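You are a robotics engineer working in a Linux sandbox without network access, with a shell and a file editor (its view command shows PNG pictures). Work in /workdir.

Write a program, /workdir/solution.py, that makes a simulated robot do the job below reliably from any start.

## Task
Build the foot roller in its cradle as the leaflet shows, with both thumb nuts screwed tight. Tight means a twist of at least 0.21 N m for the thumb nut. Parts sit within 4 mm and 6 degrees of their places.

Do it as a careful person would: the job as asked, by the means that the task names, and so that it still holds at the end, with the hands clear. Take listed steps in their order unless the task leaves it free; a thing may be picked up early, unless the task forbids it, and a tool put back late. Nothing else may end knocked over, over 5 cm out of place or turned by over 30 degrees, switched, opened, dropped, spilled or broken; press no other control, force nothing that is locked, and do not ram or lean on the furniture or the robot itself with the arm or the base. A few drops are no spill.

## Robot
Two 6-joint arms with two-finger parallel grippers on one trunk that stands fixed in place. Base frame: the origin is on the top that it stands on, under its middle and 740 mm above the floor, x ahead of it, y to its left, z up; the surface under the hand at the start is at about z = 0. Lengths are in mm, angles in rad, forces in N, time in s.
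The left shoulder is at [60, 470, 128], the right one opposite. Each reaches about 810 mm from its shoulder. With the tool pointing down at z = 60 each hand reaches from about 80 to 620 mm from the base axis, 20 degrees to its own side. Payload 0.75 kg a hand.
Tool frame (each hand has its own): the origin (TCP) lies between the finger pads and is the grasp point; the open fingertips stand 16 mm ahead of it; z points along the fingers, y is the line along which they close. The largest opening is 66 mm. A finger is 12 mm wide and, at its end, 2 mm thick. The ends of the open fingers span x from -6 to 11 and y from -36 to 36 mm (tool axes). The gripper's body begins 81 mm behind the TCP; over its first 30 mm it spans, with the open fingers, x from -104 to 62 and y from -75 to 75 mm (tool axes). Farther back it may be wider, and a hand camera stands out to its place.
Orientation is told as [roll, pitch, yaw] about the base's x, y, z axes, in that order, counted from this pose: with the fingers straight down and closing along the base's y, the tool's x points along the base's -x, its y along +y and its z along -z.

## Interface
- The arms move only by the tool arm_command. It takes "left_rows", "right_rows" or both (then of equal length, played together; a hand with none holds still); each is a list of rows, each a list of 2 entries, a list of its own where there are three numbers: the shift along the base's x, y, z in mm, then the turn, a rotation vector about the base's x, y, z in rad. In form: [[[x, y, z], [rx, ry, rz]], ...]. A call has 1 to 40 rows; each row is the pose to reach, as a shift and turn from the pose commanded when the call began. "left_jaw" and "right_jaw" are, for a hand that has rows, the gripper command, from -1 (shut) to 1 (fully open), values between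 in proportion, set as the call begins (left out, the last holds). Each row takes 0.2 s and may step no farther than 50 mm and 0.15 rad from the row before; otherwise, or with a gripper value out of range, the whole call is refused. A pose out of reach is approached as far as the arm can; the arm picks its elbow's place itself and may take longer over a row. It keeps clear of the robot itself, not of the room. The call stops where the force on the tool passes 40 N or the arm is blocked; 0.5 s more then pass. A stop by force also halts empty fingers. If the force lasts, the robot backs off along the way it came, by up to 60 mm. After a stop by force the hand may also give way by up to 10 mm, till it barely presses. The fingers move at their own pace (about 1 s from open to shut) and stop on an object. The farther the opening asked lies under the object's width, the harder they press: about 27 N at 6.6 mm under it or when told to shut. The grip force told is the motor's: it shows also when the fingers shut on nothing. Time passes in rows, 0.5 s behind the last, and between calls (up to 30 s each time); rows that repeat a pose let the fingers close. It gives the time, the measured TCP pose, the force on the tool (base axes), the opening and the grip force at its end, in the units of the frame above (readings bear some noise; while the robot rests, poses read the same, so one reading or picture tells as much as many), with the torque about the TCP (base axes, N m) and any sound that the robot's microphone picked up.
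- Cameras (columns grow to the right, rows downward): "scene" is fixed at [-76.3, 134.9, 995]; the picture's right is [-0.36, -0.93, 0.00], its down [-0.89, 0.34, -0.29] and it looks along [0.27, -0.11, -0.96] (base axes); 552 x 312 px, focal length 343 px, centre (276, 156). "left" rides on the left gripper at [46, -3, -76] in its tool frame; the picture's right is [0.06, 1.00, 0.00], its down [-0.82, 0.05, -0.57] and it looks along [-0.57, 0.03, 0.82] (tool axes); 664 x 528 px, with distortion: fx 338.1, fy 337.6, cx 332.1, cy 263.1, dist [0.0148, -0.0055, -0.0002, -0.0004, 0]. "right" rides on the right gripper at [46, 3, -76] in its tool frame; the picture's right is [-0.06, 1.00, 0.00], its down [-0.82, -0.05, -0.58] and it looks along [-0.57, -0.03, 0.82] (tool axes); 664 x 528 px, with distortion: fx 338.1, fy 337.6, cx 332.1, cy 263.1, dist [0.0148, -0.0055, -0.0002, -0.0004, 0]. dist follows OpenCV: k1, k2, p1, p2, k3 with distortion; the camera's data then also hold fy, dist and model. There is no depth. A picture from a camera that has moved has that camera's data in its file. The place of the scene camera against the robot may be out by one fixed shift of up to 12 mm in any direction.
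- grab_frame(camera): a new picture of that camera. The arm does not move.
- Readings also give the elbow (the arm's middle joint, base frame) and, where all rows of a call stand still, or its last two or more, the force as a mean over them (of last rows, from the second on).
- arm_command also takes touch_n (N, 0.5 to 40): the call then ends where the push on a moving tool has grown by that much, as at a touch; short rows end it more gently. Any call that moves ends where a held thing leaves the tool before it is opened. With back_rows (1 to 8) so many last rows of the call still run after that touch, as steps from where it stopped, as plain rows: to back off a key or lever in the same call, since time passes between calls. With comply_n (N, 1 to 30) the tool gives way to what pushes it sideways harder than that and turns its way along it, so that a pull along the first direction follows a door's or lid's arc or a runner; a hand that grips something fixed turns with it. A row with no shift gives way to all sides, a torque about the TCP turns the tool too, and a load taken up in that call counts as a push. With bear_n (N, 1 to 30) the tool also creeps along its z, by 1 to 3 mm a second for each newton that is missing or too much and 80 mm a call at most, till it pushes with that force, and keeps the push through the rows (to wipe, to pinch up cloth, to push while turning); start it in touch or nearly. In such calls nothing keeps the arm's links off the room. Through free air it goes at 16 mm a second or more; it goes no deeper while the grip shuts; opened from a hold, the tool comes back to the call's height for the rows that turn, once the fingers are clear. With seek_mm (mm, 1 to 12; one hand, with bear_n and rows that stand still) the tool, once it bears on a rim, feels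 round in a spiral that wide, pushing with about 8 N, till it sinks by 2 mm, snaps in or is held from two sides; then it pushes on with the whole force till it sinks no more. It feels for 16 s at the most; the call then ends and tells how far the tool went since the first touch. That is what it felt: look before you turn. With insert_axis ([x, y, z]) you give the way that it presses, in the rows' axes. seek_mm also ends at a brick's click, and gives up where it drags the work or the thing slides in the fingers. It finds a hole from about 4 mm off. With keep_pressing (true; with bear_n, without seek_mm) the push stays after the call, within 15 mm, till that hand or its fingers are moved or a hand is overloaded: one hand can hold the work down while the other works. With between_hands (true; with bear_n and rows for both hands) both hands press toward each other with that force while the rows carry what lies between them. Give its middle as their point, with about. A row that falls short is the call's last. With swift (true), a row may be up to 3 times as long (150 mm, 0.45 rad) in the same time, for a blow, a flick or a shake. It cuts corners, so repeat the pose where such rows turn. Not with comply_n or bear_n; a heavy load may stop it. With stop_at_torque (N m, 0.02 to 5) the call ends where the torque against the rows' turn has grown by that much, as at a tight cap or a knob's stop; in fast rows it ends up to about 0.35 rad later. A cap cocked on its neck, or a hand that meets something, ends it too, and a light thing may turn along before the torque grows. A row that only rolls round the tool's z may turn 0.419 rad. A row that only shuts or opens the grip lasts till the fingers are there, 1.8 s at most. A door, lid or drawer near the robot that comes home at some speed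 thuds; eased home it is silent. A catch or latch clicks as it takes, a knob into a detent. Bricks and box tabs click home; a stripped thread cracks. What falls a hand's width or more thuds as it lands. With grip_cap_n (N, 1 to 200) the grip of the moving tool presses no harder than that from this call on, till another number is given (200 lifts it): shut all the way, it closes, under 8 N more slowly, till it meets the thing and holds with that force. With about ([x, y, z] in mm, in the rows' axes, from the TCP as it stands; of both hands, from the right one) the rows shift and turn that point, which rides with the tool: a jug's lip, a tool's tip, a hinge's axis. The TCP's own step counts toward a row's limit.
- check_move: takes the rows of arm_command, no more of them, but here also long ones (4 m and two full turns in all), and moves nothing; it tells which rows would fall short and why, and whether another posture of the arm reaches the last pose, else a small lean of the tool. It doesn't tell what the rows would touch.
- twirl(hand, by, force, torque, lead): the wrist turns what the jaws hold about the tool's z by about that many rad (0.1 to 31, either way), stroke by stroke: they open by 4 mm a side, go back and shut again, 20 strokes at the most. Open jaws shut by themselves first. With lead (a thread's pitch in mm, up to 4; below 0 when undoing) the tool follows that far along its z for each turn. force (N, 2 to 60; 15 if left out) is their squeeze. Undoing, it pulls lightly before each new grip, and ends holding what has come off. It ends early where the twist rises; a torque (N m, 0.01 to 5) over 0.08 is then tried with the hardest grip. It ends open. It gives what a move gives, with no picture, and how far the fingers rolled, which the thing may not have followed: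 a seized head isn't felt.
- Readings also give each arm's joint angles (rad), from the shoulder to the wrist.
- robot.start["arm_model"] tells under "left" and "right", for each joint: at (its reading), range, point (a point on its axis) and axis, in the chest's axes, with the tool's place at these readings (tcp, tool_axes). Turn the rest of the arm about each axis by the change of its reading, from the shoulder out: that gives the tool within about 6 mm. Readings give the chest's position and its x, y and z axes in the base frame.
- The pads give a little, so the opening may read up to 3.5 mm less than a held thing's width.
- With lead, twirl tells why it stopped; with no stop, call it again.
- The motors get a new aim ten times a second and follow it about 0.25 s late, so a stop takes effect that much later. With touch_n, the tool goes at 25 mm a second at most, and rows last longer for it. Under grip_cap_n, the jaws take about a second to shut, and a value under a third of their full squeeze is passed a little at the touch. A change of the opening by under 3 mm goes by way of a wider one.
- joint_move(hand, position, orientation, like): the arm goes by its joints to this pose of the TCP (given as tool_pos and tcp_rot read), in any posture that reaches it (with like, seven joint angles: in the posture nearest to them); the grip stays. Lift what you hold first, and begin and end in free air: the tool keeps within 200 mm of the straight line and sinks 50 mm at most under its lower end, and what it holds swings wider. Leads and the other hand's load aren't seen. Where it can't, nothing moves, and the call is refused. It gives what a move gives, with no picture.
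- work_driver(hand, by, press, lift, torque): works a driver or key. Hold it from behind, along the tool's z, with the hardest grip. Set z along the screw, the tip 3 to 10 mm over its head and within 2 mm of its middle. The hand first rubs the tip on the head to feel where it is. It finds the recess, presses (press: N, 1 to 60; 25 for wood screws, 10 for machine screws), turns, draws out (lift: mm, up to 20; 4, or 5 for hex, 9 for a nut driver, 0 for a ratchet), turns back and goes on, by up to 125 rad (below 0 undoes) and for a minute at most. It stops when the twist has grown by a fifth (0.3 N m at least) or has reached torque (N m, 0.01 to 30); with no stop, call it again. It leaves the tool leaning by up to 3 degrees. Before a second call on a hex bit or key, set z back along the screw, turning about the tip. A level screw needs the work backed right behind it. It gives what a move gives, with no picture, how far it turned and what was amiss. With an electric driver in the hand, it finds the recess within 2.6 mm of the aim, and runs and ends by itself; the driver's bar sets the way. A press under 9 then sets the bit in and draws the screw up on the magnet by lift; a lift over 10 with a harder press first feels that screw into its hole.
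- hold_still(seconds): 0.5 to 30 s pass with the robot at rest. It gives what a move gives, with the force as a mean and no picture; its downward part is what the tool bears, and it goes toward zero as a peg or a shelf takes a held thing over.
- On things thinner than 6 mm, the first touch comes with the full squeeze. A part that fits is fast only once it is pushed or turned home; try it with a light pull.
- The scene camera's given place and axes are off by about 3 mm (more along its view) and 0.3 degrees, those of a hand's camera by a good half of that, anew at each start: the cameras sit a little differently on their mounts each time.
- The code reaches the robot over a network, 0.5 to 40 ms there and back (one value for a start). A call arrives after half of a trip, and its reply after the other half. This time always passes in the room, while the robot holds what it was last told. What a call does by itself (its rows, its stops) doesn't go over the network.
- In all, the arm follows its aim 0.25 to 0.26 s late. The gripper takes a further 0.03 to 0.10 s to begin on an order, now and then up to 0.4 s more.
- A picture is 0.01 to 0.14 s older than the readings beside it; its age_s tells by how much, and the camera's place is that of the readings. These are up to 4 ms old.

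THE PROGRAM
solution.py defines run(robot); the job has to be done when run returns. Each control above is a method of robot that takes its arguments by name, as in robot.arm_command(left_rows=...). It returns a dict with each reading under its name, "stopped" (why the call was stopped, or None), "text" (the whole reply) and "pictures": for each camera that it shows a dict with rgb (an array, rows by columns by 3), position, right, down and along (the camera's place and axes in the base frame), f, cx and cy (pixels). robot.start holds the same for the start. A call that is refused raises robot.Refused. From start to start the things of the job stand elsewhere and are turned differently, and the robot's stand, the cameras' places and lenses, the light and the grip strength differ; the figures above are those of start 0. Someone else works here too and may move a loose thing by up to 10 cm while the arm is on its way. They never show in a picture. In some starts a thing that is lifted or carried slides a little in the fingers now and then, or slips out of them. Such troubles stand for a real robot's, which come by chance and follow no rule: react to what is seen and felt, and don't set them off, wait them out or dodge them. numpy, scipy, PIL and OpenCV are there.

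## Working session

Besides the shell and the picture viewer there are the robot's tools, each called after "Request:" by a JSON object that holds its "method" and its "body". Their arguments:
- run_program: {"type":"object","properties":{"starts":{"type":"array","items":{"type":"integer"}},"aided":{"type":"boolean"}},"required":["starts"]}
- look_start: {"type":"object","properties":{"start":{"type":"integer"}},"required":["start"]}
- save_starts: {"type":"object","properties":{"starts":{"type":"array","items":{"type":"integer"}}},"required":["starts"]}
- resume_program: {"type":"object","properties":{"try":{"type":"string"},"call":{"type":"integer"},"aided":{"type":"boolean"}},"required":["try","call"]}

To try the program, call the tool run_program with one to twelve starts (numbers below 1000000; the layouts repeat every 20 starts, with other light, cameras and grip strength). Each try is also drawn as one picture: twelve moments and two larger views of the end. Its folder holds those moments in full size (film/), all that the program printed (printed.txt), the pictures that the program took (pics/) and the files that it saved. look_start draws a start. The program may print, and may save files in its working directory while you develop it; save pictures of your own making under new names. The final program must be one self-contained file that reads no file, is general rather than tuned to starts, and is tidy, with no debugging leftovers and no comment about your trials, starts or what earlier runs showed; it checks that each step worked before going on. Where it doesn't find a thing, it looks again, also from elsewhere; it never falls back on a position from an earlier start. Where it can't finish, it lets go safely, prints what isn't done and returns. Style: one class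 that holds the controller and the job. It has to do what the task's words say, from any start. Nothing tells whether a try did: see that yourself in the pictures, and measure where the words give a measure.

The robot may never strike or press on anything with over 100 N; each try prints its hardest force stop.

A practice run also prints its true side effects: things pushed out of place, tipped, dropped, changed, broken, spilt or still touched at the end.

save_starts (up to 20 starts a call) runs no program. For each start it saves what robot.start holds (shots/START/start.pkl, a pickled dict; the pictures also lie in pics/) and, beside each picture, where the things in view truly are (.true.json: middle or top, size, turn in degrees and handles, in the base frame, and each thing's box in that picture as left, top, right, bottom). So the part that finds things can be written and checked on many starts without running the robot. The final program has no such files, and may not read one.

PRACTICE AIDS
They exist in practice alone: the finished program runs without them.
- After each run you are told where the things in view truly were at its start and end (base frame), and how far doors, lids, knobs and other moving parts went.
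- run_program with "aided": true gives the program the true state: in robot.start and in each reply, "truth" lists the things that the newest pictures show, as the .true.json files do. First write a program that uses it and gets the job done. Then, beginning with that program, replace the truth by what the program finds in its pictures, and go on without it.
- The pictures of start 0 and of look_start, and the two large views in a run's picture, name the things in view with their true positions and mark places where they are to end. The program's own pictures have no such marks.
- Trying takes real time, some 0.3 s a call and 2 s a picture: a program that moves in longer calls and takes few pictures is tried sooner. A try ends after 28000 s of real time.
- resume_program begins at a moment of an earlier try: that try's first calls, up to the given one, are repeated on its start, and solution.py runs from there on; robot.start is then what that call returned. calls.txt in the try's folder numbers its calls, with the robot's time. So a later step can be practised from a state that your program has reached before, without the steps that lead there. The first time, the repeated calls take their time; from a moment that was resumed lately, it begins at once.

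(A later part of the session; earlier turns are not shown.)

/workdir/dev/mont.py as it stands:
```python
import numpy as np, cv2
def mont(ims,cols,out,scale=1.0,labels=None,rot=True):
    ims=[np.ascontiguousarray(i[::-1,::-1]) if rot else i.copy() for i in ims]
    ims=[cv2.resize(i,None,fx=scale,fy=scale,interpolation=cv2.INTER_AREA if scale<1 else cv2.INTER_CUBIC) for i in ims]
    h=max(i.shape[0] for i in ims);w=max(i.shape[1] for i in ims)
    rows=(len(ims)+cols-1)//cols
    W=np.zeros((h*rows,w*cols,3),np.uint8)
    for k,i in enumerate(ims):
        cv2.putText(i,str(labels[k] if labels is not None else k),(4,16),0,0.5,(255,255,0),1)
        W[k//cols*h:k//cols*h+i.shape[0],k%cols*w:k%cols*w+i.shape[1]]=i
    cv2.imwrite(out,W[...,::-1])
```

```bash
cd /workdir/dev; cat src/d_ctrl.py; cat src/e_find.py
```

```text
class FootRollerBuilder:
    """The controller of both arms and the job that they do."""

    def __init__(self, robot):
        self.robot = robot
        self.reading = robot.start
        chest = np.array(robot.start["chest position"])
        self.shoulder = {hand: chest.round() + robot.start["arm_model"][hand]["point"][1]
                         for hand in HANDS}
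        self.joint_error = {hand: np.zeros(6) for hand in HANDS}
        self.mount_error = {hand: np.zeros(6) for hand in HANDS}
        self.mounts = {hand: [] for hand in HANDS}      # the camera in the tool frame, as read
        self.aim = {hand: self.unsagged(hand) for hand in HANDS}    # the pose last commanded
        self.unsure = set(HANDS)                        # hands whose aim is only guessed
        self.sightings = []                             # camera poses measured against the frame
        self.frame = self.holder = self.leaflet = None
        self.loose = []                                 # parts seen lying about
        self.last_seen = {}                             # where a part of a kind was lost sight of
        self.held = dict.fromkeys(HANDS)
        self.on_stud = None                             # how the nut now on a stud was gripped
        self.built = []                                 # parts that sit in their places
        self.upset = False                              # the frame has left its cradle

    # ---- Where the hands are

    def read_tool(self, hand):
        turn = Rotation.from_euler("xyz", self.reading[hand + "_tcp_rot"]).as_matrix()
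        return pose(self.reading[hand + "_tool_pos"], turn @ FINGERS_DOWN)

    def read_joints(self, hand):
        return inverse(self.shoulder[hand], self.read_tool(hand))

    def tool(self, hand):
        """Where the tool truly is."""
        return forward(self.shoulder[hand], self.read_joints(hand) + self.joint_error[hand])

    def joints_for(self, hand, tool):
        """What the joints read when the tool truly is there."""
        return inverse(self.shoulder[hand], tool) - self.joint_error[hand]

    def opening(self, hand):
        return self.reading[hand + "_opening"]

    def mount(self, hand):
        mean = np.mean(self.mounts[hand], 0)
        return pose(mean[:3, 3], Rotation.from_matrix(mean[:3, :3]).as_matrix())

    def bearing(self, hand, point):
        return heading(np.asarray(point)[:2] - self.shoulder[hand][:2])

    def forearm(self, hand, tool):
        """The forearm's pose, from the elbow on, for a pose of the tool."""
        return link_poses(self.shoulder[hand], inverse(self.shoulder[hand], tool))[2]

    def elbow_free(self, hand, tool):
        """Whether the elbow stays off the side wall, which may stand close by the shoulder."""
        wall = (self.shoulder["right"][1] - 95 if self.frame is None
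                else self.frame[1, 3] - SIDE_WALL)
        return self.forearm(hand, tool)[1, 3] > wall + 75

    def reaches(self, hand, tool, spare=0.0):
        q = self.joints_for(hand, tool)
        return (WRIST_SPAN[0] < stretch(self.shoulder[hand], tool) < WRIST_SPAN[1] - spare
                and q[1] < 1.18 and abs(q[3]) < 1.4 and 0.3 < q[4] < BEND_RANGE
                and abs(q[5]) < ROLL_RANGE and self.elbow_free(hand, tool)
                and clearance(FOREARM_BOXES, self.forearm(hand, tool), mast_balls()) > 0)

    # ---- Moving

    def unsagged(self, hand):
        """The aim that would put the tool where it is, were there no friction or load."""
        q = self.read_joints(hand)
        return forward(self.shoulder[hand], q - sag(q))

    def preload(self, hand):
        """How far friction, or what it bears on, holds the tool up."""
        return self.unsagged(hand)[2, 3] - self.aim[hand][2, 3]

    def command(self, hand, aims, opening=None, **options):
        """Plays poses for the motors to aim at, a row each."""
        if opening is not None:
            options[hand + "_jaw"] = float(np.clip(2 * opening / FULL_OPENING - 1, -1, 1))
        for first in range(0, len(aims), 40):
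            batch = aims[first:first + 40]
            rows = [gap(self.aim[hand], aim).reshape(2, 3).tolist() for aim in batch]
            self.reading = self.robot.arm_command(**{hand + "_rows": rows}, **options)
            self.aim[hand] = batch[-1]
            if self.reading["stopped"] or "out of reach" in self.reading["text"]:
                LOG('STOPPED',[l for l in self.reading['text'].split('\n') if 'stopped' in l or 'reach' in l],self.tool(hand)[:3,3])#DEV
                self.aim[hand] = self.unsagged(hand)
                self.unsure.add(hand)
                raise RuntimeError(self.reading["stopped"] or f"the {hand} hand fell short")

    def regain_aim(self, hand):
        """Commands the guessed aim outright, in free air, so that it is exactly known again."""
        aim = self.within_reach(hand, self.aim[hand])
        angles = Rotation.from_matrix(aim[:3, :3] @ FINGERS_DOWN).as_euler("xyz")
        try:
            self.reading = self.robot.joint_move(
                hand=hand, position=aim[:3, 3].tolist(), orientation=angles.tolist(),
                like=self.reading[hand + "_joint angles"])
        except self.robot.Refused:
            LOG('REFUSED joint_move')#DEV
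            return
        self.aim[hand] = self.unsagged(hand) if self.reading["stopped"] else aim
        if not self.reading["stopped"]:
            self.unsure.discard(hand)
        LOG('regain',gap(aim,self.unsagged(hand)),self.reading['stopped'])#DEV

    def move(self, hand, *path, step=40.0, **options):
        """Takes the tool along straight lines through true poses, easing in and out."""
        corners, q_last = [self.aim[hand]], self.read_joints(hand)
        for tool in path:
            q = self.joints_for(hand, tool)
            lead = np.clip(q - q_last, -TRAIL, TRAIL)
            corners.append(forward(self.shoulder[hand], q - sag(q) + lead))
            q_last = q
        self.command(hand, paced(corners, step), **options)

    def shift_joints(self, hand, change):
        """Changes the aims of some joints; friction keeps the others nearly still."""
        q = inverse(self.shoulder[hand], self.aim[hand])
        step = gap(forward(self.shoulder[hand], q), forward(self.shoulder[hand], q + change))
        shares = np.linspace(0, 1, int(max(norm(step[:3]) / 45, norm(step[3:]) / 0.13)) + 2)[1:]
        self.command(hand, [nudged(self.aim[hand], share * step) for share in shares])

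    def levers(self, hand, point):
        return jacobian(self.shoulder[hand], self.read_joints(hand) + self.joint_error[hand], point)

    def steer(self, hand, in_tool, goal, tolerance, reach=0.0):
        """Brings a pose that rides with the tool to where sink() would take it to the goal.

        Its turn is steered too if it has points that matter at some reach from its middle.
        """
        for attempt in range(12):
            now = self.tool(hand) @ in_tool
            way = goal[:3, 3] - now[:3, 3]
            levers = self.levers(hand, now[:3, 3] + way / 2)
            miss = (way - levers[:, 1] * way[2] / levers[2, 1])[:2]
            turn = wrap(heading(goal[:, 0]) - heading(now[:, 0]), np.pi)
            allowed = tolerance * max(1, attempt / 6)
            if max(norm(miss), abs(turn) * reach) < allowed:
                break
            change = np.zeros(6)
            change[3:5] = np.linalg.solve(levers[:2, 3:5], 0.7 * miss + 0.1 * unit(miss))
            change[5] = -(turn + 0.002 * np.sign(turn)) * (abs(turn) * reach > 0.6 * allowed)
            self.shift_joints(hand, np.clip(change, -0.02, 0.02))
        LOG('steer',attempt,miss.round(2),'turn %.1f'%(turn*reach),'z',-way[2].round(1))#DEV

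    def sink(self, hand, in_tool, height, slack=1.2, push=13.0):
        """Lowers a point of the tool by the shoulder alone, to a height or till it is held up.

        Gives where the point gets to.
        """
        for _ in range(5):
            point, preload = apply(self.tool(hand), in_tool), self.preload(hand)
            if point[2] < height + slack or preload > push:
                break
            lever = -self.levers(hand, point)[2, 1]
            turn = (point[2] - height) / lever + max(0, TRAIL[1] - preload / lever)
            self.shift_joints(hand, np.eye(6)[1] * turn)
        return apply(self.tool(hand), in_tool)

    def hover(self, hand, in_tool, height):
        """Raises a point of the tool if it hangs under a height."""
        for _ in range(3):
            low = height - apply(self.tool(hand), in_tool)[2]
            if low <= 0:
                break
            rise = min(low + 1 + max(2, 6 + self.preload(hand)), 30)
            self.command(hand, [shifted(self.aim[hand], rise * UP)])

    def set_jaws(self, hand, opening, **options):
        self.command(hand, [self.aim[hand]] * 3, opening=opening, **options)

    def roll(self, hand, angle, pace=0.41, **options):
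        """Turns the tool about its own axis; tells whether a rise of the twist ended that early."""
        shares = np.linspace(0, 1, int(abs(angle) / pace) + 2)[1:]
        try:
            self.command(hand, [self.aim[hand] @ flat_pose(0, 0, s * angle) for s in shares],
                         **options)
        except RuntimeError as stop:
            if "torque" not in str(stop):
                raise
            return True
        return False

    # ---- Looking

    def look(self, camera):
        """A new picture, with the camera where it truly is."""
        picture = self.robot.grab_frame(camera=camera)["pictures"][camera]
        if camera not in HANDS:
            return make_view(picture)
        tool = self.read_tool(camera)
        view = make_view(picture, tool, self.opening(camera))
        view.hand, view.read = camera, view.camera
        if len(self.mounts[camera]) < 8:
            self.mounts[camera].append(inv(tool) @ view.read)
        self.place_camera(view)
        return view

    def place_camera(self, view):
        hand, mount = view.hand, self.mount(view.hand)
        view.joints = inverse(self.shoulder[hand], view.read @ inv(mount))
        view.tool = forward(self.shoulder[hand], view.joints + self.joint_error[hand])
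        view.camera = view.tool @ nudged(mount, self.mount_error[hand])

    # ---- Calibration on the frame

    def spot_frame(self, view):
        """The frame's pose as a picture alone shows it, if it does."""
        maps = [top_down(view, likeness(view, name, width) * view.free, 20)
                for name, width in (("cheek", 0.25), ("cradle", 0.16))]
        yaws = (np.arange(0, np.pi, 0.1) if self.frame is None
                else heading(self.frame[:, 0]) + np.arange(-0.24, 0.25, 0.04))
        (score, guess), = best_matches(maps, frame_pattern, 165, yaws)
        if score < 0.25:
            return None
        fits = [fit_outline([view], frame_outline, guess @ pose(axes=rot((roll, pitch, 0))),
                            (30, 30, 30, 0.1, 0.1, 0.1), (14, 12, 9, 6, 4, 3))
                for roll, pitch in ((0, 0), (0.09, 0), (-0.09, 0), (0, 0.09), (0, -0.09))]
        fit = max(fits, key=lambda fit: fit.count)
        return fit if fit.count > 70 and fit.share > 0.5 else None

    def note_sighting(self, view, seen_frame, rods=()):
        """Keeps the camera pose that a picture of the frame gives, with its certainty."""
        tcp = view.tool[:3, 3]
        fit = fit_outline([view], frame_outline, seen_frame, (3, 3, 3, 0.02, 0.02, 0.02),
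                          (5, 3, 3), rods, pivot=tcp)
        if fit.count < 70 or fit.share < 0.55:
            return False
        covariance = (inv(fit.information + np.diag([0.01] * 3 + [100] * 3))
                      + np.diag([0.25] * 3 + [0.0012] * 3) ** 2)
        self.sightings.append(SimpleNamespace(
            hand=view.hand, joints=view.joints, camera=inv(fit.pose) @ view.camera,
            weight=inv(np.linalg.cholesky(covariance))))
        return True

    def calibrate(self):
        """Solves for the joints' and mounts' errors and the frame's place from all sightings."""
        spread = np.tile([0.025, 0.015, 0.025, 0.06, 0.04, 0.05] + [1.1] * 3 + [0.003] * 3, 2)
        mounts = {hand: self.mount(hand) for hand in HANDS}

        def residuals(x):
            errors = dict(zip(HANDS, (x[:24] * spread).reshape(2, 2, 6)))
            to_tool = {hand: inv(nudged(mounts[hand], errors[hand][1])) for hand in HANDS}
            frame = flat_pose(x[24], x[25], x[26] / 100)
            return np.array([
                s.weight @ gap(forward(self.shoulder[s.hand], s.joints + errors[s.hand][0]),
                               frame @ s.camera @ to_tool[s.hand]) for s in self.sightings])

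        x = np.r_[np.concatenate([np.r_[self.joint_error[hand], self.mount_error[hand]]
                                  for hand in HANDS]) / spread,
                  self.frame[:2, 3], 100 * heading(self.frame[:, 0])]
        trust = np.ones((len(self.sightings), 1))
        for _ in range(3):
            x = least_squares(lambda x: np.r_[(trust * residuals(x)).ravel(), x[:24]], x,
                              max_nfev=5, method="trf").x
            trust = 1 / np.hypot(1, norm(residuals(x), axis=1, keepdims=True) / 4)
        for hand, errors in zip(HANDS, (x[:24] * spread).reshape(2, 2, 6)):
            self.joint_error[hand], self.mount_error[hand] = errors
        self.frame = flat_pose(x[24], x[25], x[26] / 100)

    def look_from(self, hand, tool):
        """A picture from a pose of the open hand, or None where the hand has no room."""
        if self.room_for(hand, tool, FULL_OPENING, self.obstacles(hand)) > 22:
            if path := self.route(hand, tool, FULL_OPENING):
                self.move(hand, *path, opening=FULL_OPENING)
                return self.look(hand)
        return None

    def view_from(self, hand, point, turn, height, lean):
        """A picture with a point just before the fingers, from higher up if need be, or None."""
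        axes = tool_axes(self.bearing(hand, point) + SIDE[hand] * turn, lean)
        sight, camera = axes @ unit(np.array([-0.2, 0, 1])), axes @ self.mount(hand)[:3, 3]
        for level in [height] + list(range(height + 40, 215, 40)):
            place = point + sight * (level + camera[2] - point[2]) / sight[2] - camera
            tool = self.within_reach(hand, pose(place, axes), 15)
            if self.reaches(hand, tool) and (view := self.look_from(hand, tool)):
                return view
        return None

    def views_of(self, point, angles):
        """Pictures of a point of the table from several sides, by the hand that gets there best."""
        views = []
        for hand in sorted(HANDS, key=lambda hand: -SIDE[hand] * point[1]):
            if len(views) < 2 and norm((point - self.shoulder[hand])[:2]) < 720:
                self.park(OTHER[hand])
                views += [view for angle in angles if (view := self.view_from(hand, point, *angle))]
        return views

    def calibrate_on_frame(self, views):
        """Finds the frame in the survey's pictures, then measures it closely with each hand."""
        spotted = [(view, fit) for view in views if (fit := self.spot_frame(view))]
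        if not spotted:
            return False
        best = max((fit for _, fit in spotted), key=lambda fit: fit.count)
        self.frame = flat_pose(*best.pose[:2, 3], heading(best.pose[:, 0]) % np.pi)
        for view, fit in spotted:
            self.note_sighting(view, fit.pose)
        self.calibrate()
        self.find_leaflet(views)
        for hand in HANDS:
            for angle in FRAME_VIEWS:
                view = self.view_from(hand, self.frame[:3, 3] + 40 * UP, *angle)
                if view is None:
                    continue
                views.append(view)
                fit = self.spot_frame(view)
                if fit and self.note_sighting(view, fit.pose):
                    self.calibrate()
            self.park(hand)
        self.sightings = []
        for view in views:
            self.place_camera(view)
            self.note_sighting(view, self.frame)
        if any(sum(s.hand == hand for s in self.sightings) < 2 for hand in HANDS):
            return False
        self.calibrate()
        return True

    # ---- Finding the things

    def survey(self, stations):
        """Pictures of the table from stations high above it, by each hand on its side."""
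        views = []
        for hand in HANDS:
            views += [view for station in stations
                      if (view := self.look_from(hand, self.station(hand, station)))]
            self.park(hand)
        return views

    def station(self, hand, station):
        x, y, z, yaw, lean = station
        return self.within_reach(hand, pose((x, SIDE[hand] * y, z),
                                            tool_axes(SIDE[hand] * yaw, lean)))

    def park(self, hand):
        tool = self.station(hand, PARKED)
        if norm(gap(self.tool(hand), tool)[:3]) > 30:
            self.travel(hand, tool)
        if hand in self.unsure:
            self.regain_aim(hand)

    def merged_map(self, views, name, width, height, masks):
        """The top-down map of a colour, as the mean over the pictures that show each place."""
        maps = sum(top_down(view, np.dstack([likeness(view, name, width) * mask, mask]), height)
                   for view, mask in zip(views, masks))
        return maps[..., 0] / np.maximum(maps[..., 1], 1)

    def find_leaflet(self, views):
        for view in views:
            self.place_camera(view)
        paper = self.merged_map(views, "paper", 0.13, 0, [view.free for view in views])
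        (score, found), = best_matches([paper], leaflet_pattern, 250, np.arange(-0.8, 0.81, 0.04))
        if score > 0.3:
            self.leaflet = fit_outline(views, leaflet_outline, found,
                                       (8, 12, 0.1, 1e-4, 1e-4, 0.03), (22, 14, 8), slack=4.0).pose

    def open_table(self, view, with_holder=True):
        """The mask of a picture's parts that show none of the frame, leaflet and holder."""
        mask = view.free.copy()
        hulls = [slab_corners(self.frame, CRADLE_HALF, 16)]
        hulls += [slab_corners(self.frame @ pose((x, 0, 0)), (8, 8), STUD_TOP)
                  for x in (-POST_AT, POST_AT)]
        hulls += [part_corners(part) for part in self.built]
        if self.leaflet is not None:
            hulls.append(apply(self.leaflet, [(k * LEAFLET_LEAN, y * LEAFLET_WIDTH / 2,
                                               k * LEAFLET_HEIGHT)
                                              for k in (0, 1) for y in (-1, 1)]))
        if with_holder and self.holder is not None:
            hulls.append(slab_corners(self.holder, HOLDER_HALF, HOLDER_TOP))
            hulls += [part_corners(part) for part in self.known("axle")]
        for hull in hulls:
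            blank(mask, view, view.camera, hull, margin=2)
        return mask

    def find_holder(self, views):
        """Finds the holder and tells which axles stand in it."""
        masks = [self.open_table(view, with_holder=False) for view in views]
        wood = self.merged_map(views, "holder", 0.15, HOLDER_TOP, masks)
        (score, guess), = best_matches([wood], slab_pattern(HOLDER_HALF), 105,
                                       np.arange(0, np.pi, 0.06))
        if score < 0.3:
            return []
        self.holder = fit_outline(views, holder_outline, guess, (5, 5, 0.3, 0.002, 0.002, 0.08),
                                  (8, 5, 3)).pose
        axles = []
        for k in (-1, 0, 1):
            guess = self.holder @ pose((k * HOLDER_PITCH, 0, HOLDER_FLOOR))
            fit = fit_outline(views, stocked_axle_outline, guess, (2, 2, 0.3, 0.01, 0.01, 0.001),
                              (8, 5, 3), slack=2.0)
            if fit.share > 0.33:
                axles.append(SimpleNamespace(kind="axle", pose=fit.pose, score=fit.share))
        return axles

    def find_parts(self, views, kind):
        """Parts of a kind that stand on the table in these pictures, the surest first."""
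        if kind == "axle":
            return self.find_holder(views)
        seen = []
        for view in views:
            like = likeness(view, kind, 0.24) * self.open_table(view)
            maps = [top_down(view, like, HEIGHT[kind])]
            if kind == "cheek":
                guesses = best_matches(maps, slab_pattern(CHEEK_HALF), 125,
                                       np.arange(0, np.pi, 0.08))
            else:
                guesses = best_matches(maps, disc_pattern(kind), 27, count=8)
            for score, guess in guesses:
                if score > 0.25 and (part := self.confirm_part(view, kind, guess)):
                    seen.append(part)
        parts = []
        for part in sorted(seen, key=lambda part: -part.score):
            same = [p for p in parts if norm(gap(p.pose, part.pose)[:2]) < 26]
            if same:
                same[0].score += part.score
            else:
                parts.append(part)
        return sorted(parts, key=lambda part: -part.score)

    def confirm_part(self, view, kind, guess):
        """The part, if its outline fits the picture near the guess."""
        distance = norm(guess[:3, 3] - view.camera[:3, 3])
        fit = fit_outline([view], part_outline(kind), guess,
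                          (6, 6, 1.0, 0.003, 0.003, 0.1 if kind == "cheek" else 0.001),
                          [int(reach * 250 / distance) + 2 for reach in (7, 4, 2, 1)],
                          slack=0.7 + 150 / distance)
        if fit.count < 35 or fit.share < 0.6:
            return None
        return SimpleNamespace(kind=kind, pose=fit.pose, share=fit.share, count=fit.count,
                               score=(fit.share - 0.5) * min(1, fit.count / 60) * 300 / distance)

    def strays(self, views, kind):
        """Flat poses of the patches that could be a part of a kind and are no known thing."""
        masks = [self.open_table(view) for view in views]
        for view, mask in zip(views, masks):
            for part in self.loose:
                blank(mask, view, view.camera, part_corners(part))
        half = CHEEK_HALF if kind == "cheek" else (HEIGHT[kind] / 2, RADIUS[kind])
        seen = self.merged_map(views, kind, 0.24, np.clip(RADIUS[kind], 10, 16), masks)
        x, y = MAP_X - self.frame[0, 3], MAP_Y - self.frame[1, 3]
        table = (x > -TABLE_EDGE) & (x < BACK_WALL) & (y > -SIDE_WALL) & (seen != 0)
        found = best_matches([np.maximum(seen + 0.5, 0) * table], patch_pattern(half),
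                             norm(half) + 20, np.arange(0, np.pi, 5 / half[0]), count=3,
                             apart=half[0] + 20)
        LOG('strays',kind,[(round(s,2),g[:2,3]) for s,g in found])#DEV
        return [guess for score, guess in found if score > 0.12]

    def fit_stray(self, views, kind, guess):
        """The part in the pose that fits the pictures best near a guess, if any does."""
        rods = sum((part_rods(part.kind, part.pose, 0) for part in self.loose + self.built), [])
        fits = []
        for rest, propped in rests(kind):
            spread = (8, 8, 8, 1e-3, 0.1, 0.3) if propped else (8, 8, 0.2, 1e-3, 1e-3, 0.3)
            fit = fit_outline(views, part_outline(kind), guess @ rest, spread, (18, 12, 7, 4, 3),
                              rods, apply(guess @ rest, HEIGHT[kind] / 2 * UP), guess[:3, :3], 1.8)
            fits.append((fit.count * fit.share * (0.8 if propped else 1), fit))
        _, fit = max(fits, key=lambda entry: entry[0])
        LOG('stray',kind,fit.count,fit.share,'tilt %.0f'%np.degrees(tilt(fit.pose)),apply(fit.pose,HEIGHT[kind]/2*UP),TRUTH(kind,fit.pose[:3,3]))#DEV
        for i,v in enumerate(views):SHOW('stray%d'%i,v,(part_outline(kind),fit.pose,rods))#DEV
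        low = lowest(part_boxes(kind), fit.pose)
        if fit.count < 40 or fit.share < 0.5 or low > HOLDER_TOP + 4:
            return None
        sunk = max(0, -low - 1)
        return SimpleNamespace(kind=kind, pose=shifted(fit.pose, sunk * UP), score=fit.share)

    # ---- Keeping clear

    def obstacles(self, hand, without=(), other_hand=True):
        """Everything known that this hand must not touch."""
        balls = [mast_balls(), [(*self.shoulder[hand][:2], 20, 85)]]
        if self.frame is not None:
            balls.append(placed_balls(pose(self.frame[:3, 3]), wall_balls()))
        if other_hand:
            balls.append(placed_balls(self.tool(OTHER[hand]), HAND_BALLS))
        for T, own in ((self.frame, frame_balls), (self.leaflet, leaflet_balls),
                       (self.holder, lambda: slab_balls(HOLDER_HALF, HOLDER_TOP))):
            if T is not None:
                balls.append(placed_balls(T, own()))
        balls += [placed_balls(part.pose, part_balls(part.kind)) for part in self.loose + self.built
                  if not any(part is other_part for other_part in without)]
        return np.concatenate(balls)

    def room_for(self, hand, tool, opening, balls):
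        """The clearance that the hand, and what it holds, would have at a pose."""
        room, held = clearance(hand_boxes(opening), tool, balls), self.held[hand]
        if held:
            room = min(room, clearance(part_boxes(held.kind), tool @ held.in_tool, balls))
        return room

    def within_reach(self, hand, tool, spare=4.0):
        """The pose, leant and shifted as far as the arm's length and the elbow's room demand."""
        outward = unit((tool[:3, 3] - self.shoulder[hand]) * (1, 1, 0))
        for _ in range(40):
            if (stretch(self.shoulder[hand], tool) > WRIST_SPAN[1] - spare
                    or self.joints_for(hand, tool)[4] > BEND_RANGE):
                tool = nudged(tool, np.r_[-1.5 * outward, 0.02 * np.cross(outward, UP)])
            elif outward[1] > 0 and not self.elbow_free(hand, tool):
                tool = shifted(tool, 4 * outward)
            else:
                break
        return tool

    def swing(self, hand, start, goal, height, pull):
        """Poses along an arc round the shoulder at a height, drawn in by pull at its middle."""
        centre = self.shoulder[hand] * (1, 1, 0)
        ends = []
        for tool in (start, goal):
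            bearing = self.bearing(hand, tool[:3, 3])
            turn = rot(-bearing * UP) @ tool[:3, :3] @ FINGERS_DOWN
            lean = np.cross(UP, turn[:, 2])
            lean = unit(lean) * tilt(turn)
            spin = heading((rot(-lean) @ turn)[:, 0])
            ends.append(np.r_[bearing, norm((tool[:3, 3] - centre)[:2]), spin, lean])
        change = ends[1] - ends[0]
        count = int(max(norm(gap(start, goal)[:2]) / 24, norm(change[2:]) / 0.115)) + 2
        path = []
        for share in np.linspace(0, 1, count):
            bearing, radius, spin, *lean = ends[0] + share * change
            radius = max(radius - pull * np.sin(np.pi * share) ** 2, min(radius, 170))
            turn = rot(bearing * UP)
            path.append(self.within_reach(hand, pose(
                centre + turn @ (radius, 0, height), turn @ rot(lean) @ tool_axes(spin))))
        return path

    def route(self, hand, goal, opening):
        """The lowest way to a pose that is well clear of everything, or None if there is none."""
        start, balls = self.tool(hand), self.obstacles(hand)
        distance = norm(gap(start, goal)[:3])
        level = (min if norm(gap(start, goal)[:2]) < 1 else max)(start[2, 3], goal[2, 3])
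        most, best = min(0, self.room_for(hand, start, opening, balls) - 6), None
        for pull in (0, 70, 140):
            for height in np.arange(level, max(level, 320) + 1, 20):
                path = self.swing(hand, start, goal, height, pull)
                room = min(self.room_for(hand, tool, opening, balls) for tool in path)
                if room > min(18, 6 + distance / 4):
                    return path + [goal]
                if room > most + 2:
                    most, best = room, path + [goal]
        LOG('tight way',most,best is not None)#DEV
        return best

    def travel(self, hand, goal, opening=None):
        """Goes up, over and down to a pose."""
        path = self.route(hand, goal, max(self.opening(hand), opening or 0))
        if path is None:
            raise RuntimeError(f"the {hand} hand has no clear way")
        self.move(hand, *path, opening=opening)
```

```bash
cd /workdir/dev; sed -n 1,16p src/f_handle.py; sed -n 1,125p src/a_base.py; cat tc.py m.py mk.sh ed.py
```

```text
    # ---- Planning grips

    def table_grip(self, hand, kind, at, lean, balls, least=4.0):
        """The best grip, as (merit, grip), for a part that rests on the table or in the holder."""
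        bearing, options = self.bearing(hand, at[:3, 3]), []
        for tool in grip_poses(kind, at, lean):
            tool[2, 3] += max(0, 0.8 - apply(tool, finger_hulls(0)[0])[:, 2].min())
            boxes = hand_boxes(jaw_gap(kind, inv(at) @ tool))
            way = [tool, tool @ pose(-50 * UP), shifted(tool, 50 * UP)]
            turn = abs(wrap(heading(tool[:, 1]) - np.pi / 2 - bearing))
            if (turn < 2.5 and tool[2, 2] < -0.5 and lowest(boxes[:5], tool) > 6
                    and all(self.reaches(hand, stop, 2) for stop in way)):
                way += [shifted(stop, 25 * UP) for stop in way]
                room = min(clearance(boxes, stop, balls) for stop in way)
                if room > least:
                    options.append((min(room, 16) - 2 * turn - 6 * tool[2, 2], inv(at) @ tool))
"""Builds the foot roller in its cradle: axles, rollers, beads, upper cheek, thumb nuts.

The frame in the cradle serves as a calibration target: fitting its outline in the hand
pictures tells how far each arm's joints and camera lie from their readings.  Every part is
found in pictures, looked at again before it is gripped, measured in the fingers, steered over
its place, felt into it, and checked in a picture afterwards.  Lengths are in mm, angles in rad;
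poses are 4 x 4 matrices in the base frame.
"""
from types import SimpleNamespace

import cv2
import numpy as np
from numpy.linalg import inv, norm
from scipy.optimize import least_squares
from scipy.spatial.transform import Rotation

from devlog import LOG, TRUTH, SHOW, CHECKPOINT #DEV
# ---- The robot

HANDS = ("left", "right")
OTHER = {"left": "right", "right": "left"}
SIDE = {"left": 1, "right": -1}
UP = np.array([0.0, 0.0, 1.0])
FINGERS_DOWN = np.diag([-1.0, 1.0, -1.0])
UPPER_ARM, ELBOW_KINK, FOREARM, HAND_LENGTH = 305.85, 0.19595, 300.0, 199.8
WRIST_SPAN = (150.0, 594.0)     # usable distance from shoulder to wrist
FULL_OPENING = 66.0
TRAIL = np.array([3.5, 11.0, 6.0, 1.0, 1.5, 4.0]) / 1000    # a joint stops this far behind its aim
BEND_RANGE, ROLL_RANGE = 2.14, 2.9

# ---- The kit

CRADLE_HALF, CRADLE_TOP = (134.4, 39.4), 11.3
CHEEK_HALF, CHEEK_THICK = (100.0, 24.0), 14.0
DECK = 26.0                     # top of the lower cheek
PITCH, HOLE_RADIUS = 46.0, 4.27
POST_AT, POST_RADIUS, POST_TOP = 83.4, 7.9, 125.5
STUD_RADIUS, STUD_TOP, STUD_HOLE_RADIUS = 2.8, 148.2, 3.5
AXLE_LENGTH, TENON = 125.0, 13.0
AXLE_TOP = DECK + AXLE_LENGTH - TENON
HOLDER_HALF, HOLDER_TOP, HOLDER_PITCH, HOLDER_FLOOR = (75.0, 30.0), 36.0, 45.0, 6.0
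LEAFLET_WIDTH, LEAFLET_HEIGHT, LEAFLET_LEAN = 420.0, 265.0, 134.0
SIDE_WALL, BACK_WALL, TABLE_EDGE = 595.0, 425.0, 385.0      # from the cradle, which is screwed down
TIGHT, TIGHTEN_TO = 0.21, 0.31           # a thumb nut's twist in N m: the least, and the aim

# Colours as (log red/green, log green/blue, log green), counted from the table's.
COLOUR = {
    "cradle": (0.31, 0.25, 0.0), "cheek": (0.68, 0.22, -0.6), "post": (0.75, 0.40, -1.1),
    "stud": (0.36, 1.1, -0.3), "axle": (0.37, 0.34, -0.4), "holder": (0.40, 0.29, -0.3),
    "roller": (0.47, 0.45, -0.1), "bead": (0.64, 0.05, -1.0), "nut": (0.45, 0.42, -0.1),
    "paper": (0.15, 0.05, 0.55),
}
COLOUR_WEIGHT = np.array([1.0, 0.6, 0.2], np.float32)
BARE_AXLE = (0.0, 1.0, 0.35, 0.06)      # the plane between an axle's colours and a bead's

# Turned parts as convex profiles of (radius, height), from the foot up.
PROFILE = {
    "roller": [[(16, 0), (18.4, 2.6), (18.4, 46.6), (16, 49.2)]],
    "bead": [[(13.5, 0), (17.6, 4), (17.6, 28.8), (13.5, 32.8)]],
    "nut": [[(10.5, 0), (10.5, 7)], [(13, 7), (15, 9), (15, 18.5), (14.2, 20.3), (12.5, 21)]],
    "axle": [[(2.3, 0), (4, 3.5), (4, TENON)],
             [(5.4, TENON), (6, TENON + 0.6), (6, AXLE_LENGTH - TENON - 0.6),
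              (5.4, AXLE_LENGTH - TENON)],
             [(4, AXLE_LENGTH - TENON), (4, AXLE_LENGTH - 3.5), (2.3, AXLE_LENGTH)]],
    "post": [[(POST_RADIUS, DECK), (POST_RADIUS, POST_TOP)]],
    "stud": [[(STUD_RADIUS, POST_TOP), (STUD_RADIUS, STUD_TOP - 1), (2.0, STUD_TOP)]],
}
HEIGHT = {kind: pieces[-1][-1][1] for kind, pieces in PROFILE.items()} | {"cheek": CHEEK_THICK}
FOOT = {kind: pieces[0][0][1] for kind, pieces in PROFILE.items()}
RADIUS = {"roller": 18.5, "bead": 18.5, "nut": 15.0, "axle": 6.0, "cheek": CHEEK_HALF[1]}
BORES = {"roller": [(0, 6.75), (HEIGHT["roller"], 6.75)],       # their mouths as (height, radius)
         "bead": [(0, 6.75), (HEIGHT["bead"], 6.75)], "nut": [(0, 3.0)]}
KINDS = ("axle", "roller", "bead", "cheek", "nut")
SLIDERS = ("roller", "bead")                            # they slide down their axles once let go
SLACK = dict.fromkeys(KINDS, 1.8) | {"bead": 4.5}       # pixels that a near outline may be off by

# The leaflet's steps: each part and the place of its foot, in the frame's axes.
STEPS = ([("axle", (k * PITCH, 0, DECK - TENON)) for k in (-1, 0, 1)]
         + [("roller", (k * PITCH, 0, DECK + level * HEIGHT["roller"]))
            for level in (0, 1) for k in (-1, 1)]
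         + [("bead", (0, 0, DECK + level * HEIGHT["bead"])) for level in (0, 1, 2)]
         + [("cheek", (0, 0, POST_TOP))]
         + [("nut", (k * POST_AT, 0, POST_TOP + CHEEK_THICK)) for k in (-1, 1)])

# How each part is gripped: a point between the pads (tool frame) and its height on the part.
GRIP = {"axle": ((2.3, 0, 8), 90.0), "roller": ((2.3, 0, 8), 38.0), "bead": ((2.3, 0, 8), 21.0),
        "cheek": ((2.3, 0, 12), 7.0), "nut": ((1.0, 0, 8), 14.5)}

# How a part may have moved in the fingers: (slid down, swung about the pads).
SLIPS = ([(slide, 0) for slide in range(-4, 21, 4)]
         + [(0, swing) for swing in (-0.3, -0.15, 0.15, 0.3)])

# Where a part's foot must find its way onto a peg or into a hole: (height, miss that it forgives).
GATES = {"axle": [(DECK, 1.6)], "roller": [(AXLE_TOP, 3.5), (AXLE_TOP - TENON, 1.3)],
         "bead": [(AXLE_TOP, 3.5), (AXLE_TOP - TENON, 1.3)],
         "cheek": [(STUD_TOP, 1.1), (AXLE_TOP - 2, 1.6)], "nut": [(STUD_TOP, 1.1)]}

# From how far beyond and above its first gate the held part's place is looked at.
LOOKOUT = {"axle": (0, 16), "roller": (28, 22), "bead": (28, 22), "cheek": (0, 16), "nut": (28, 14)}

# How far the hand may lean from a gripped part's axis: to fit it, and to move it on the table.
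LEANS = (0.0, 0.08, 0.16, -0.1, 0.24, 0.32, -0.2, 0.4, -0.3)
TABLE_LEANS = LEANS + (-0.45, 0.55, -0.6, 0.7, -0.75)

# Where the left hand looks from (x, y, z, yaw, lean); the right one mirrors it.
SURVEY = [(250, 260, 280, -0.5, -0.15), (300, 330, 280, 0.1, 0.0), (200, 300, 290, -1.5, -0.2),
          (170, 290, 290, 0.0, -0.15)]
WIDER_SURVEY = [(390, 420, 270, -0.4, 0.0), (110, 260, 290, -2.2, -0.1),
                (270, 300, 290, 1.3, -0.1), (300, 420, 280, -1.4, 0.0), (210, 130, 270, 0.0, -0.1),
                (300, 170, 270, -2.6, 0.0)]
PARKED = (310, 410, 250, -0.5, 0.0)

# How a hand looks at a point: (turn from the arm's own direction, height, lean).
FRAME_VIEWS = [(0.0, 230, 0.0), (1.1, 215, 0.0), (2.0, 200, 0.0), (0.9, 195, 0.25),
               (0.2, 195, 0.4), (-0.6, 200, 0.1)]
CHECK_VIEWS = [(1.1, 210, 0.25), (1.1, 215, 0.0), (0.2, 210, 0.4), (1.8, 215, 0.1)]
SEARCH_VIEWS = [(0.0, 240, 0.0), (1.6, 230, 0.05), (-1.4, 230, 0.05)]
CLOSE_VIEWS = [(0.0, 130, 0.2), (1.5, 130, 0.2), (-1.3, 130, 0.2)]


# ---- Poses

def unit(v):
    return v / (norm(v, axis=-1, keepdims=True) + 1e-12)

import sys,numpy as np
from rec import load
np.set_printoptions(suppress=True,precision=2,linewidth=220,legacy='1.25')
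run=sys.argv[1];log=load(run)
for rng in sys.argv[2:]:
  a,b=map(int,rng.split('-'))
  for i in range(a,b+1):
    n,k,r=log[i]
    h=k.get('hand') or ('left' if 'left_rows' in k else 'right' if 'right_rows' in k else None)
    if h is None:print(i,n,k);continue
    extra=[l[:230] for l in r['text'].split('\n') if l.split(':')[0] not in r and l.strip() and 'truth' not in l[:10]]
    print(i,n[:5],h,len(k.get(h+'_rows',[])),np.ravel(k[h+'_rows'][-1]) if h+'_rows' in k else '',r[h+'_tool_pos'],np.array(r[h+'_joint angles'])[[0,1,3,4,5,6]],(r['stopped'] or '')[:100],extra[:2])
import sys,cv2,glob,numpy as np
from mont import mont
# usage: m.py scale cols [crop x0,y0,x1,y1] files...
sc=float(sys.argv[1]);cols=int(sys.argv[2]);fs=sys.argv[3:];crop=None
if ',' in fs[0] and '/' not in fs[0]:crop=list(map(int,fs.pop(0).split(',')))
ims=[cv2.imread(f)[...,::-1] for f in fs]
if crop:ims=[i[crop[1]:crop[3],crop[0]:crop[2]] for i in ims]
mont(ims,cols,'/workdir/pics/h.png',sc,[f.split('start')[-1][:-4] for f in fs],rot=False)
#!/bin/bash
cd /workdir/dev && ./build.sh && grep -v '#DEV$' core.py > final.py
awk 'length>100{print FILENAME":"FNR": "length": "$0}' final.py
python -m pyflakes final.py 2>&1 | head; grep -nE 'LOG|TRUTH|SHOW|CHECKPOINT|DEV' final.py; python -c "import final"; wc final.py
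"""dev: edit helpers"""
import glob
def _find(a):
    hits=[p for p in sorted(glob.glob('/workdir/dev/src/*.py')) if a in open(p).read()]
    assert len(hits)==1 and open(hits[0]).read().count(a)==1,(a,hits)
    return hits[0],open(hits[0]).read()
def sub(a,b):
    p,s=_find(a);open(p,'w').write(s.replace(a,b))
def span(a,z,b):
    p,s=_find(a);i=s.index(a);j=s.index(z,i+1) if z else len(s);open(p,'w').write(s[:i]+b+s[j:])
```

```bash
cd /workdir; for d in runs/021_start*; do echo $d $(ls $d/pics/*.png | wc -l) $(wc -l < $d/calls.txt) $(tail -1 $d/calls.txt | cut -c1-60); done; ls runs/021_start73/pics/*.png | xargs -n1 basename | tr '\n' ' '; head -5 runs/021_start73/calls.txt | cut -c1-300
```

```text
runs/021_start73 152 917 917 1210.9 s arm_command
runs/021_start74 87 559 559 854.7 s arm_command
runs/021_start77 86 571 571 863.0 s arm_command
runs/021_start78 89 594 594 887.3 s arm_command
runs/021_start79 79 543 543 823.7 s arm_command
runs/021_start80 80 553 553 806.6 s arm_command
runs/021_start81 83 576 576 846.9 s arm_command
runs/021_start82 81 604 604 863.2 s arm_command
runs/021_start83 76 522 522 799.7 s arm_command
runs/021_start84 79 525 525 781.4 s arm_command
runs/021_start86 83 583 583 846.8 s arm_command
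runs/021_start96 78 530 530 800.4 s arm_command
000_left.png 000_right.png 000_scene.png 004_left.png 007_left.png 009_left.png 012_left.png 015_right.png 018_right.png 020_right.png 023_right.png 027_left.png 029_left.png 032_left.png 034_left.png 037_left.png 039_left.png 043_right.png 046_right.png 048_right.png 051_right.png 053_right.png 056_right.png 060_left.png 062_left.png 069_left.png 081_left.png 083_left.png 085_left.png 094_left.png 108_left.png 111_left.png 113_left.png 119_left.png 131_left.png 133_left.png 136_left.png 143_left.png 155_left.png 157_left.png 159_left.png 166_left.png 179_left.png 181_left.png 183_left.png 190_left.png 203_left.png 205_left.png 207_left.png 213_left.png 236_left.png 240_right.png 242_right.png 249_right.png 262_right.png 264_right.png 267_right.png 272_right.png 286_right.png 288_right.png 290_right.png 298_right.png 313_right.png 315_right.png 317_right.png 323_right.png 356_right.png 358_right.png 360_right.png 370_right.png 384_right.png 391_right.png 396_right.png 406_right.png 673_right.png 675_right.png 678_right.png 680_right.png 682_right.png 684_right.png 686_right.png 689_left.png 691_left.png 693_left.png 695_left.png 698_left.png 700_left.png 702_left.png 704_left.png 706_left.png 708_scene.png 710_right.png 712_right.png 714_right.png 717_left.png 719_left.png 721_left.png 723_left.png 725_left.png 727_left.png 730_left.png 732_left.png 734_left.png 736_left.png 739_right.png 741_right.png 743_right.png 745_right.png 748_left.png 750_left.png 752_left.png 755_right.png 758_right.png 760_right.png 762_right.png 764_right.png 766_right.png 768_right.png 770_right.png 772_right.png 775_left.png 777_left.png 779_left.png 783_right.png 785_right.png 787_right.png 789_right.png 791_right.png 793_right.png 796_left.png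 798_left.png 800_left.png 803_left.png 805_left.png 808_left.png 810_left.png 812_left.png 814_left.png 817_right.png 819_right.png 821_right.png 823_right.png 825_right.png 827_right.png 831_left.png 833_left.png 840_left.png 852_right.png 854_right.png 861_right.png 870_right.png 972_right.png 1 0.8 s joint_move
2 1.5 s joint_move
3 3.2 s arm_command
4 3.2 s grab_frame
5 5.1 s arm_command
```

```bash
cd /workdir; grep -n grab_frame runs/021_start73/calls.txt | sed -n '60,150p' | awk '{printf "%s %s | ", $1,$2}'; echo; cd dev; python m.py 0.6 4 ../runs/021_start73/pics/{370,384,391,396,406,673,675,678,680,682,684,686}_right.png
```

```text
277:277 390.6 | 279:279 394.4 | 281:281 396.0 | 287:287 406.6 | 318:318 433.3 | 320:320 437.5 | 322:322 439.1 | 332:332 449.5 | 345:345 459.8 | 352:352 465.0 | 357:357 469.0 | 367:367 476.4 | 626:626 728.7 | 628:628 730.1 | 630:630 732.7 | 632:632 736.5 | 634:634 740.3 | 636:636 743.7 | 638:638 749.2 | 641:641 756.6 | 643:643 760.0 | 645:645 765.3 | 647:647 768.7 | 649:649 771.8 | 651:651 777.2 | 653:653 780.4 | 655:655 783.6 | 657:657 788.9 | 659:659 793.6 | 661:661 796.8 | 663:663 800.3 | 665:665 805.9 | 668:668 812.3 | 670:670 815.6 | 672:672 820.8 | 674:674 823.8 | 676:676 827.0 | 678:678 832.1 | 680:680 835.6 | 682:682 837.5 | 684:684 840.9 | 686:686 844.0 | 689:689 848.1 | 691:691 850.0 | 693:693 853.4 | 695:695 856.5 | 698:698 861.8 | 700:700 865.4 | 702:702 870.7 | 705:705 877.5 | 707:707 880.8 | 709:709 886.0 | 711:711 888.6 | 713:713 891.8 | 715:715 897.0 | 717:717 900.0 | 719:719 903.1 | 721:721 908.3 | 724:724 916.3 | 726:726 919.9 | 728:728 925.4 | 731:731 932.4 | 733:733 935.7 | 735:735 940.9 | 737:737 944.0 | 739:739 947.1 | 741:741 952.3 | 744:744 958.9 | 746:746 962.2 | 748:748 967.4 | 751:751 973.0 | 753:753 976.7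 | 755:755 982.9 | 757:757 987.8 | 759:759 991.0 | 761:761 995.7 | 764:764 1001.4 | 766:766 1005.2 | 768:768 1011.3 | 770:770 1016.3 | 772:772 1019.4 | 774:774 1024.4 | 777:777 1037.4 | 779:779 1038.9 | 786:786 1048.9 | 798:798 1066.2 | 800:800 1068.3 | 807:807 1076.8 | 816:816 1084.3 | 916:916 1207.8 | 
```

View /workdir/pics/h.png

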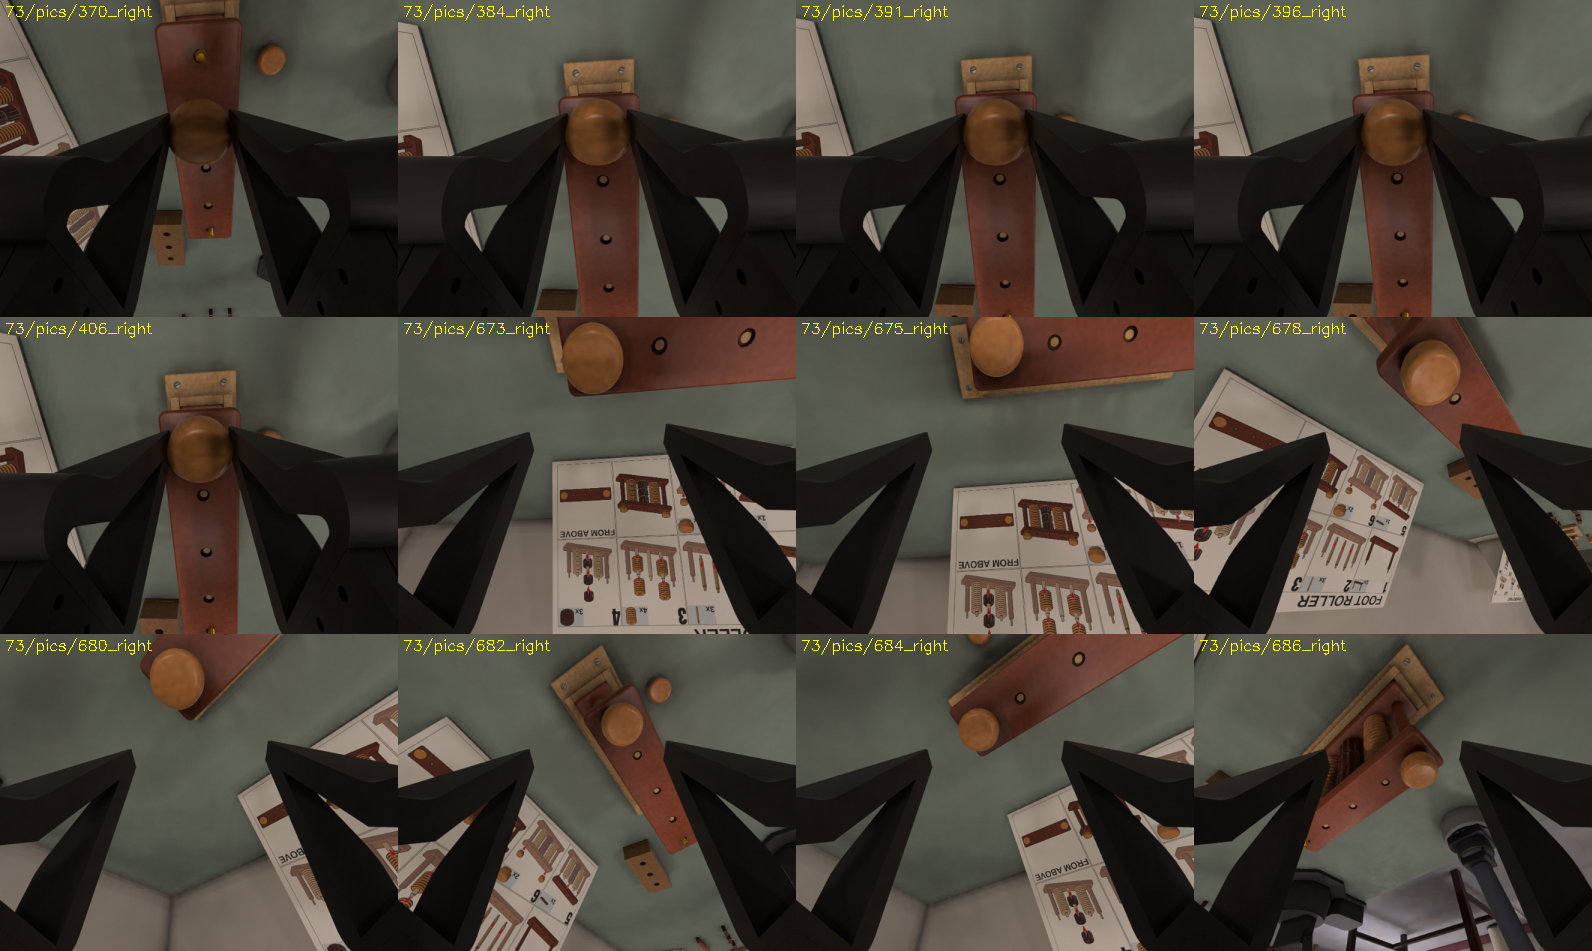

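```bash
cd /workdir/dev; python m.py 0.6 4 ../runs/021_start73/pics/{831_left,833_left,840_left,852_right,854_right,861_right,870_right,972_right}.png; cp ../pics/h.png ../pics/h1.png; python m.py 1.6 3 200,0,600,260 ../runs/021_start73/pics/{673,675,678,680,682,684}_right.png; ls ../runs/021_start73/film
```

```text
00_0s.png
01_40s.png
02_96s.png
03_139s.png
04_200s.png
05_283s.png
06_433s.png
07_596s.png
08_772s.png
09_881s.png
10_1037s.png
11_1211s.png
```

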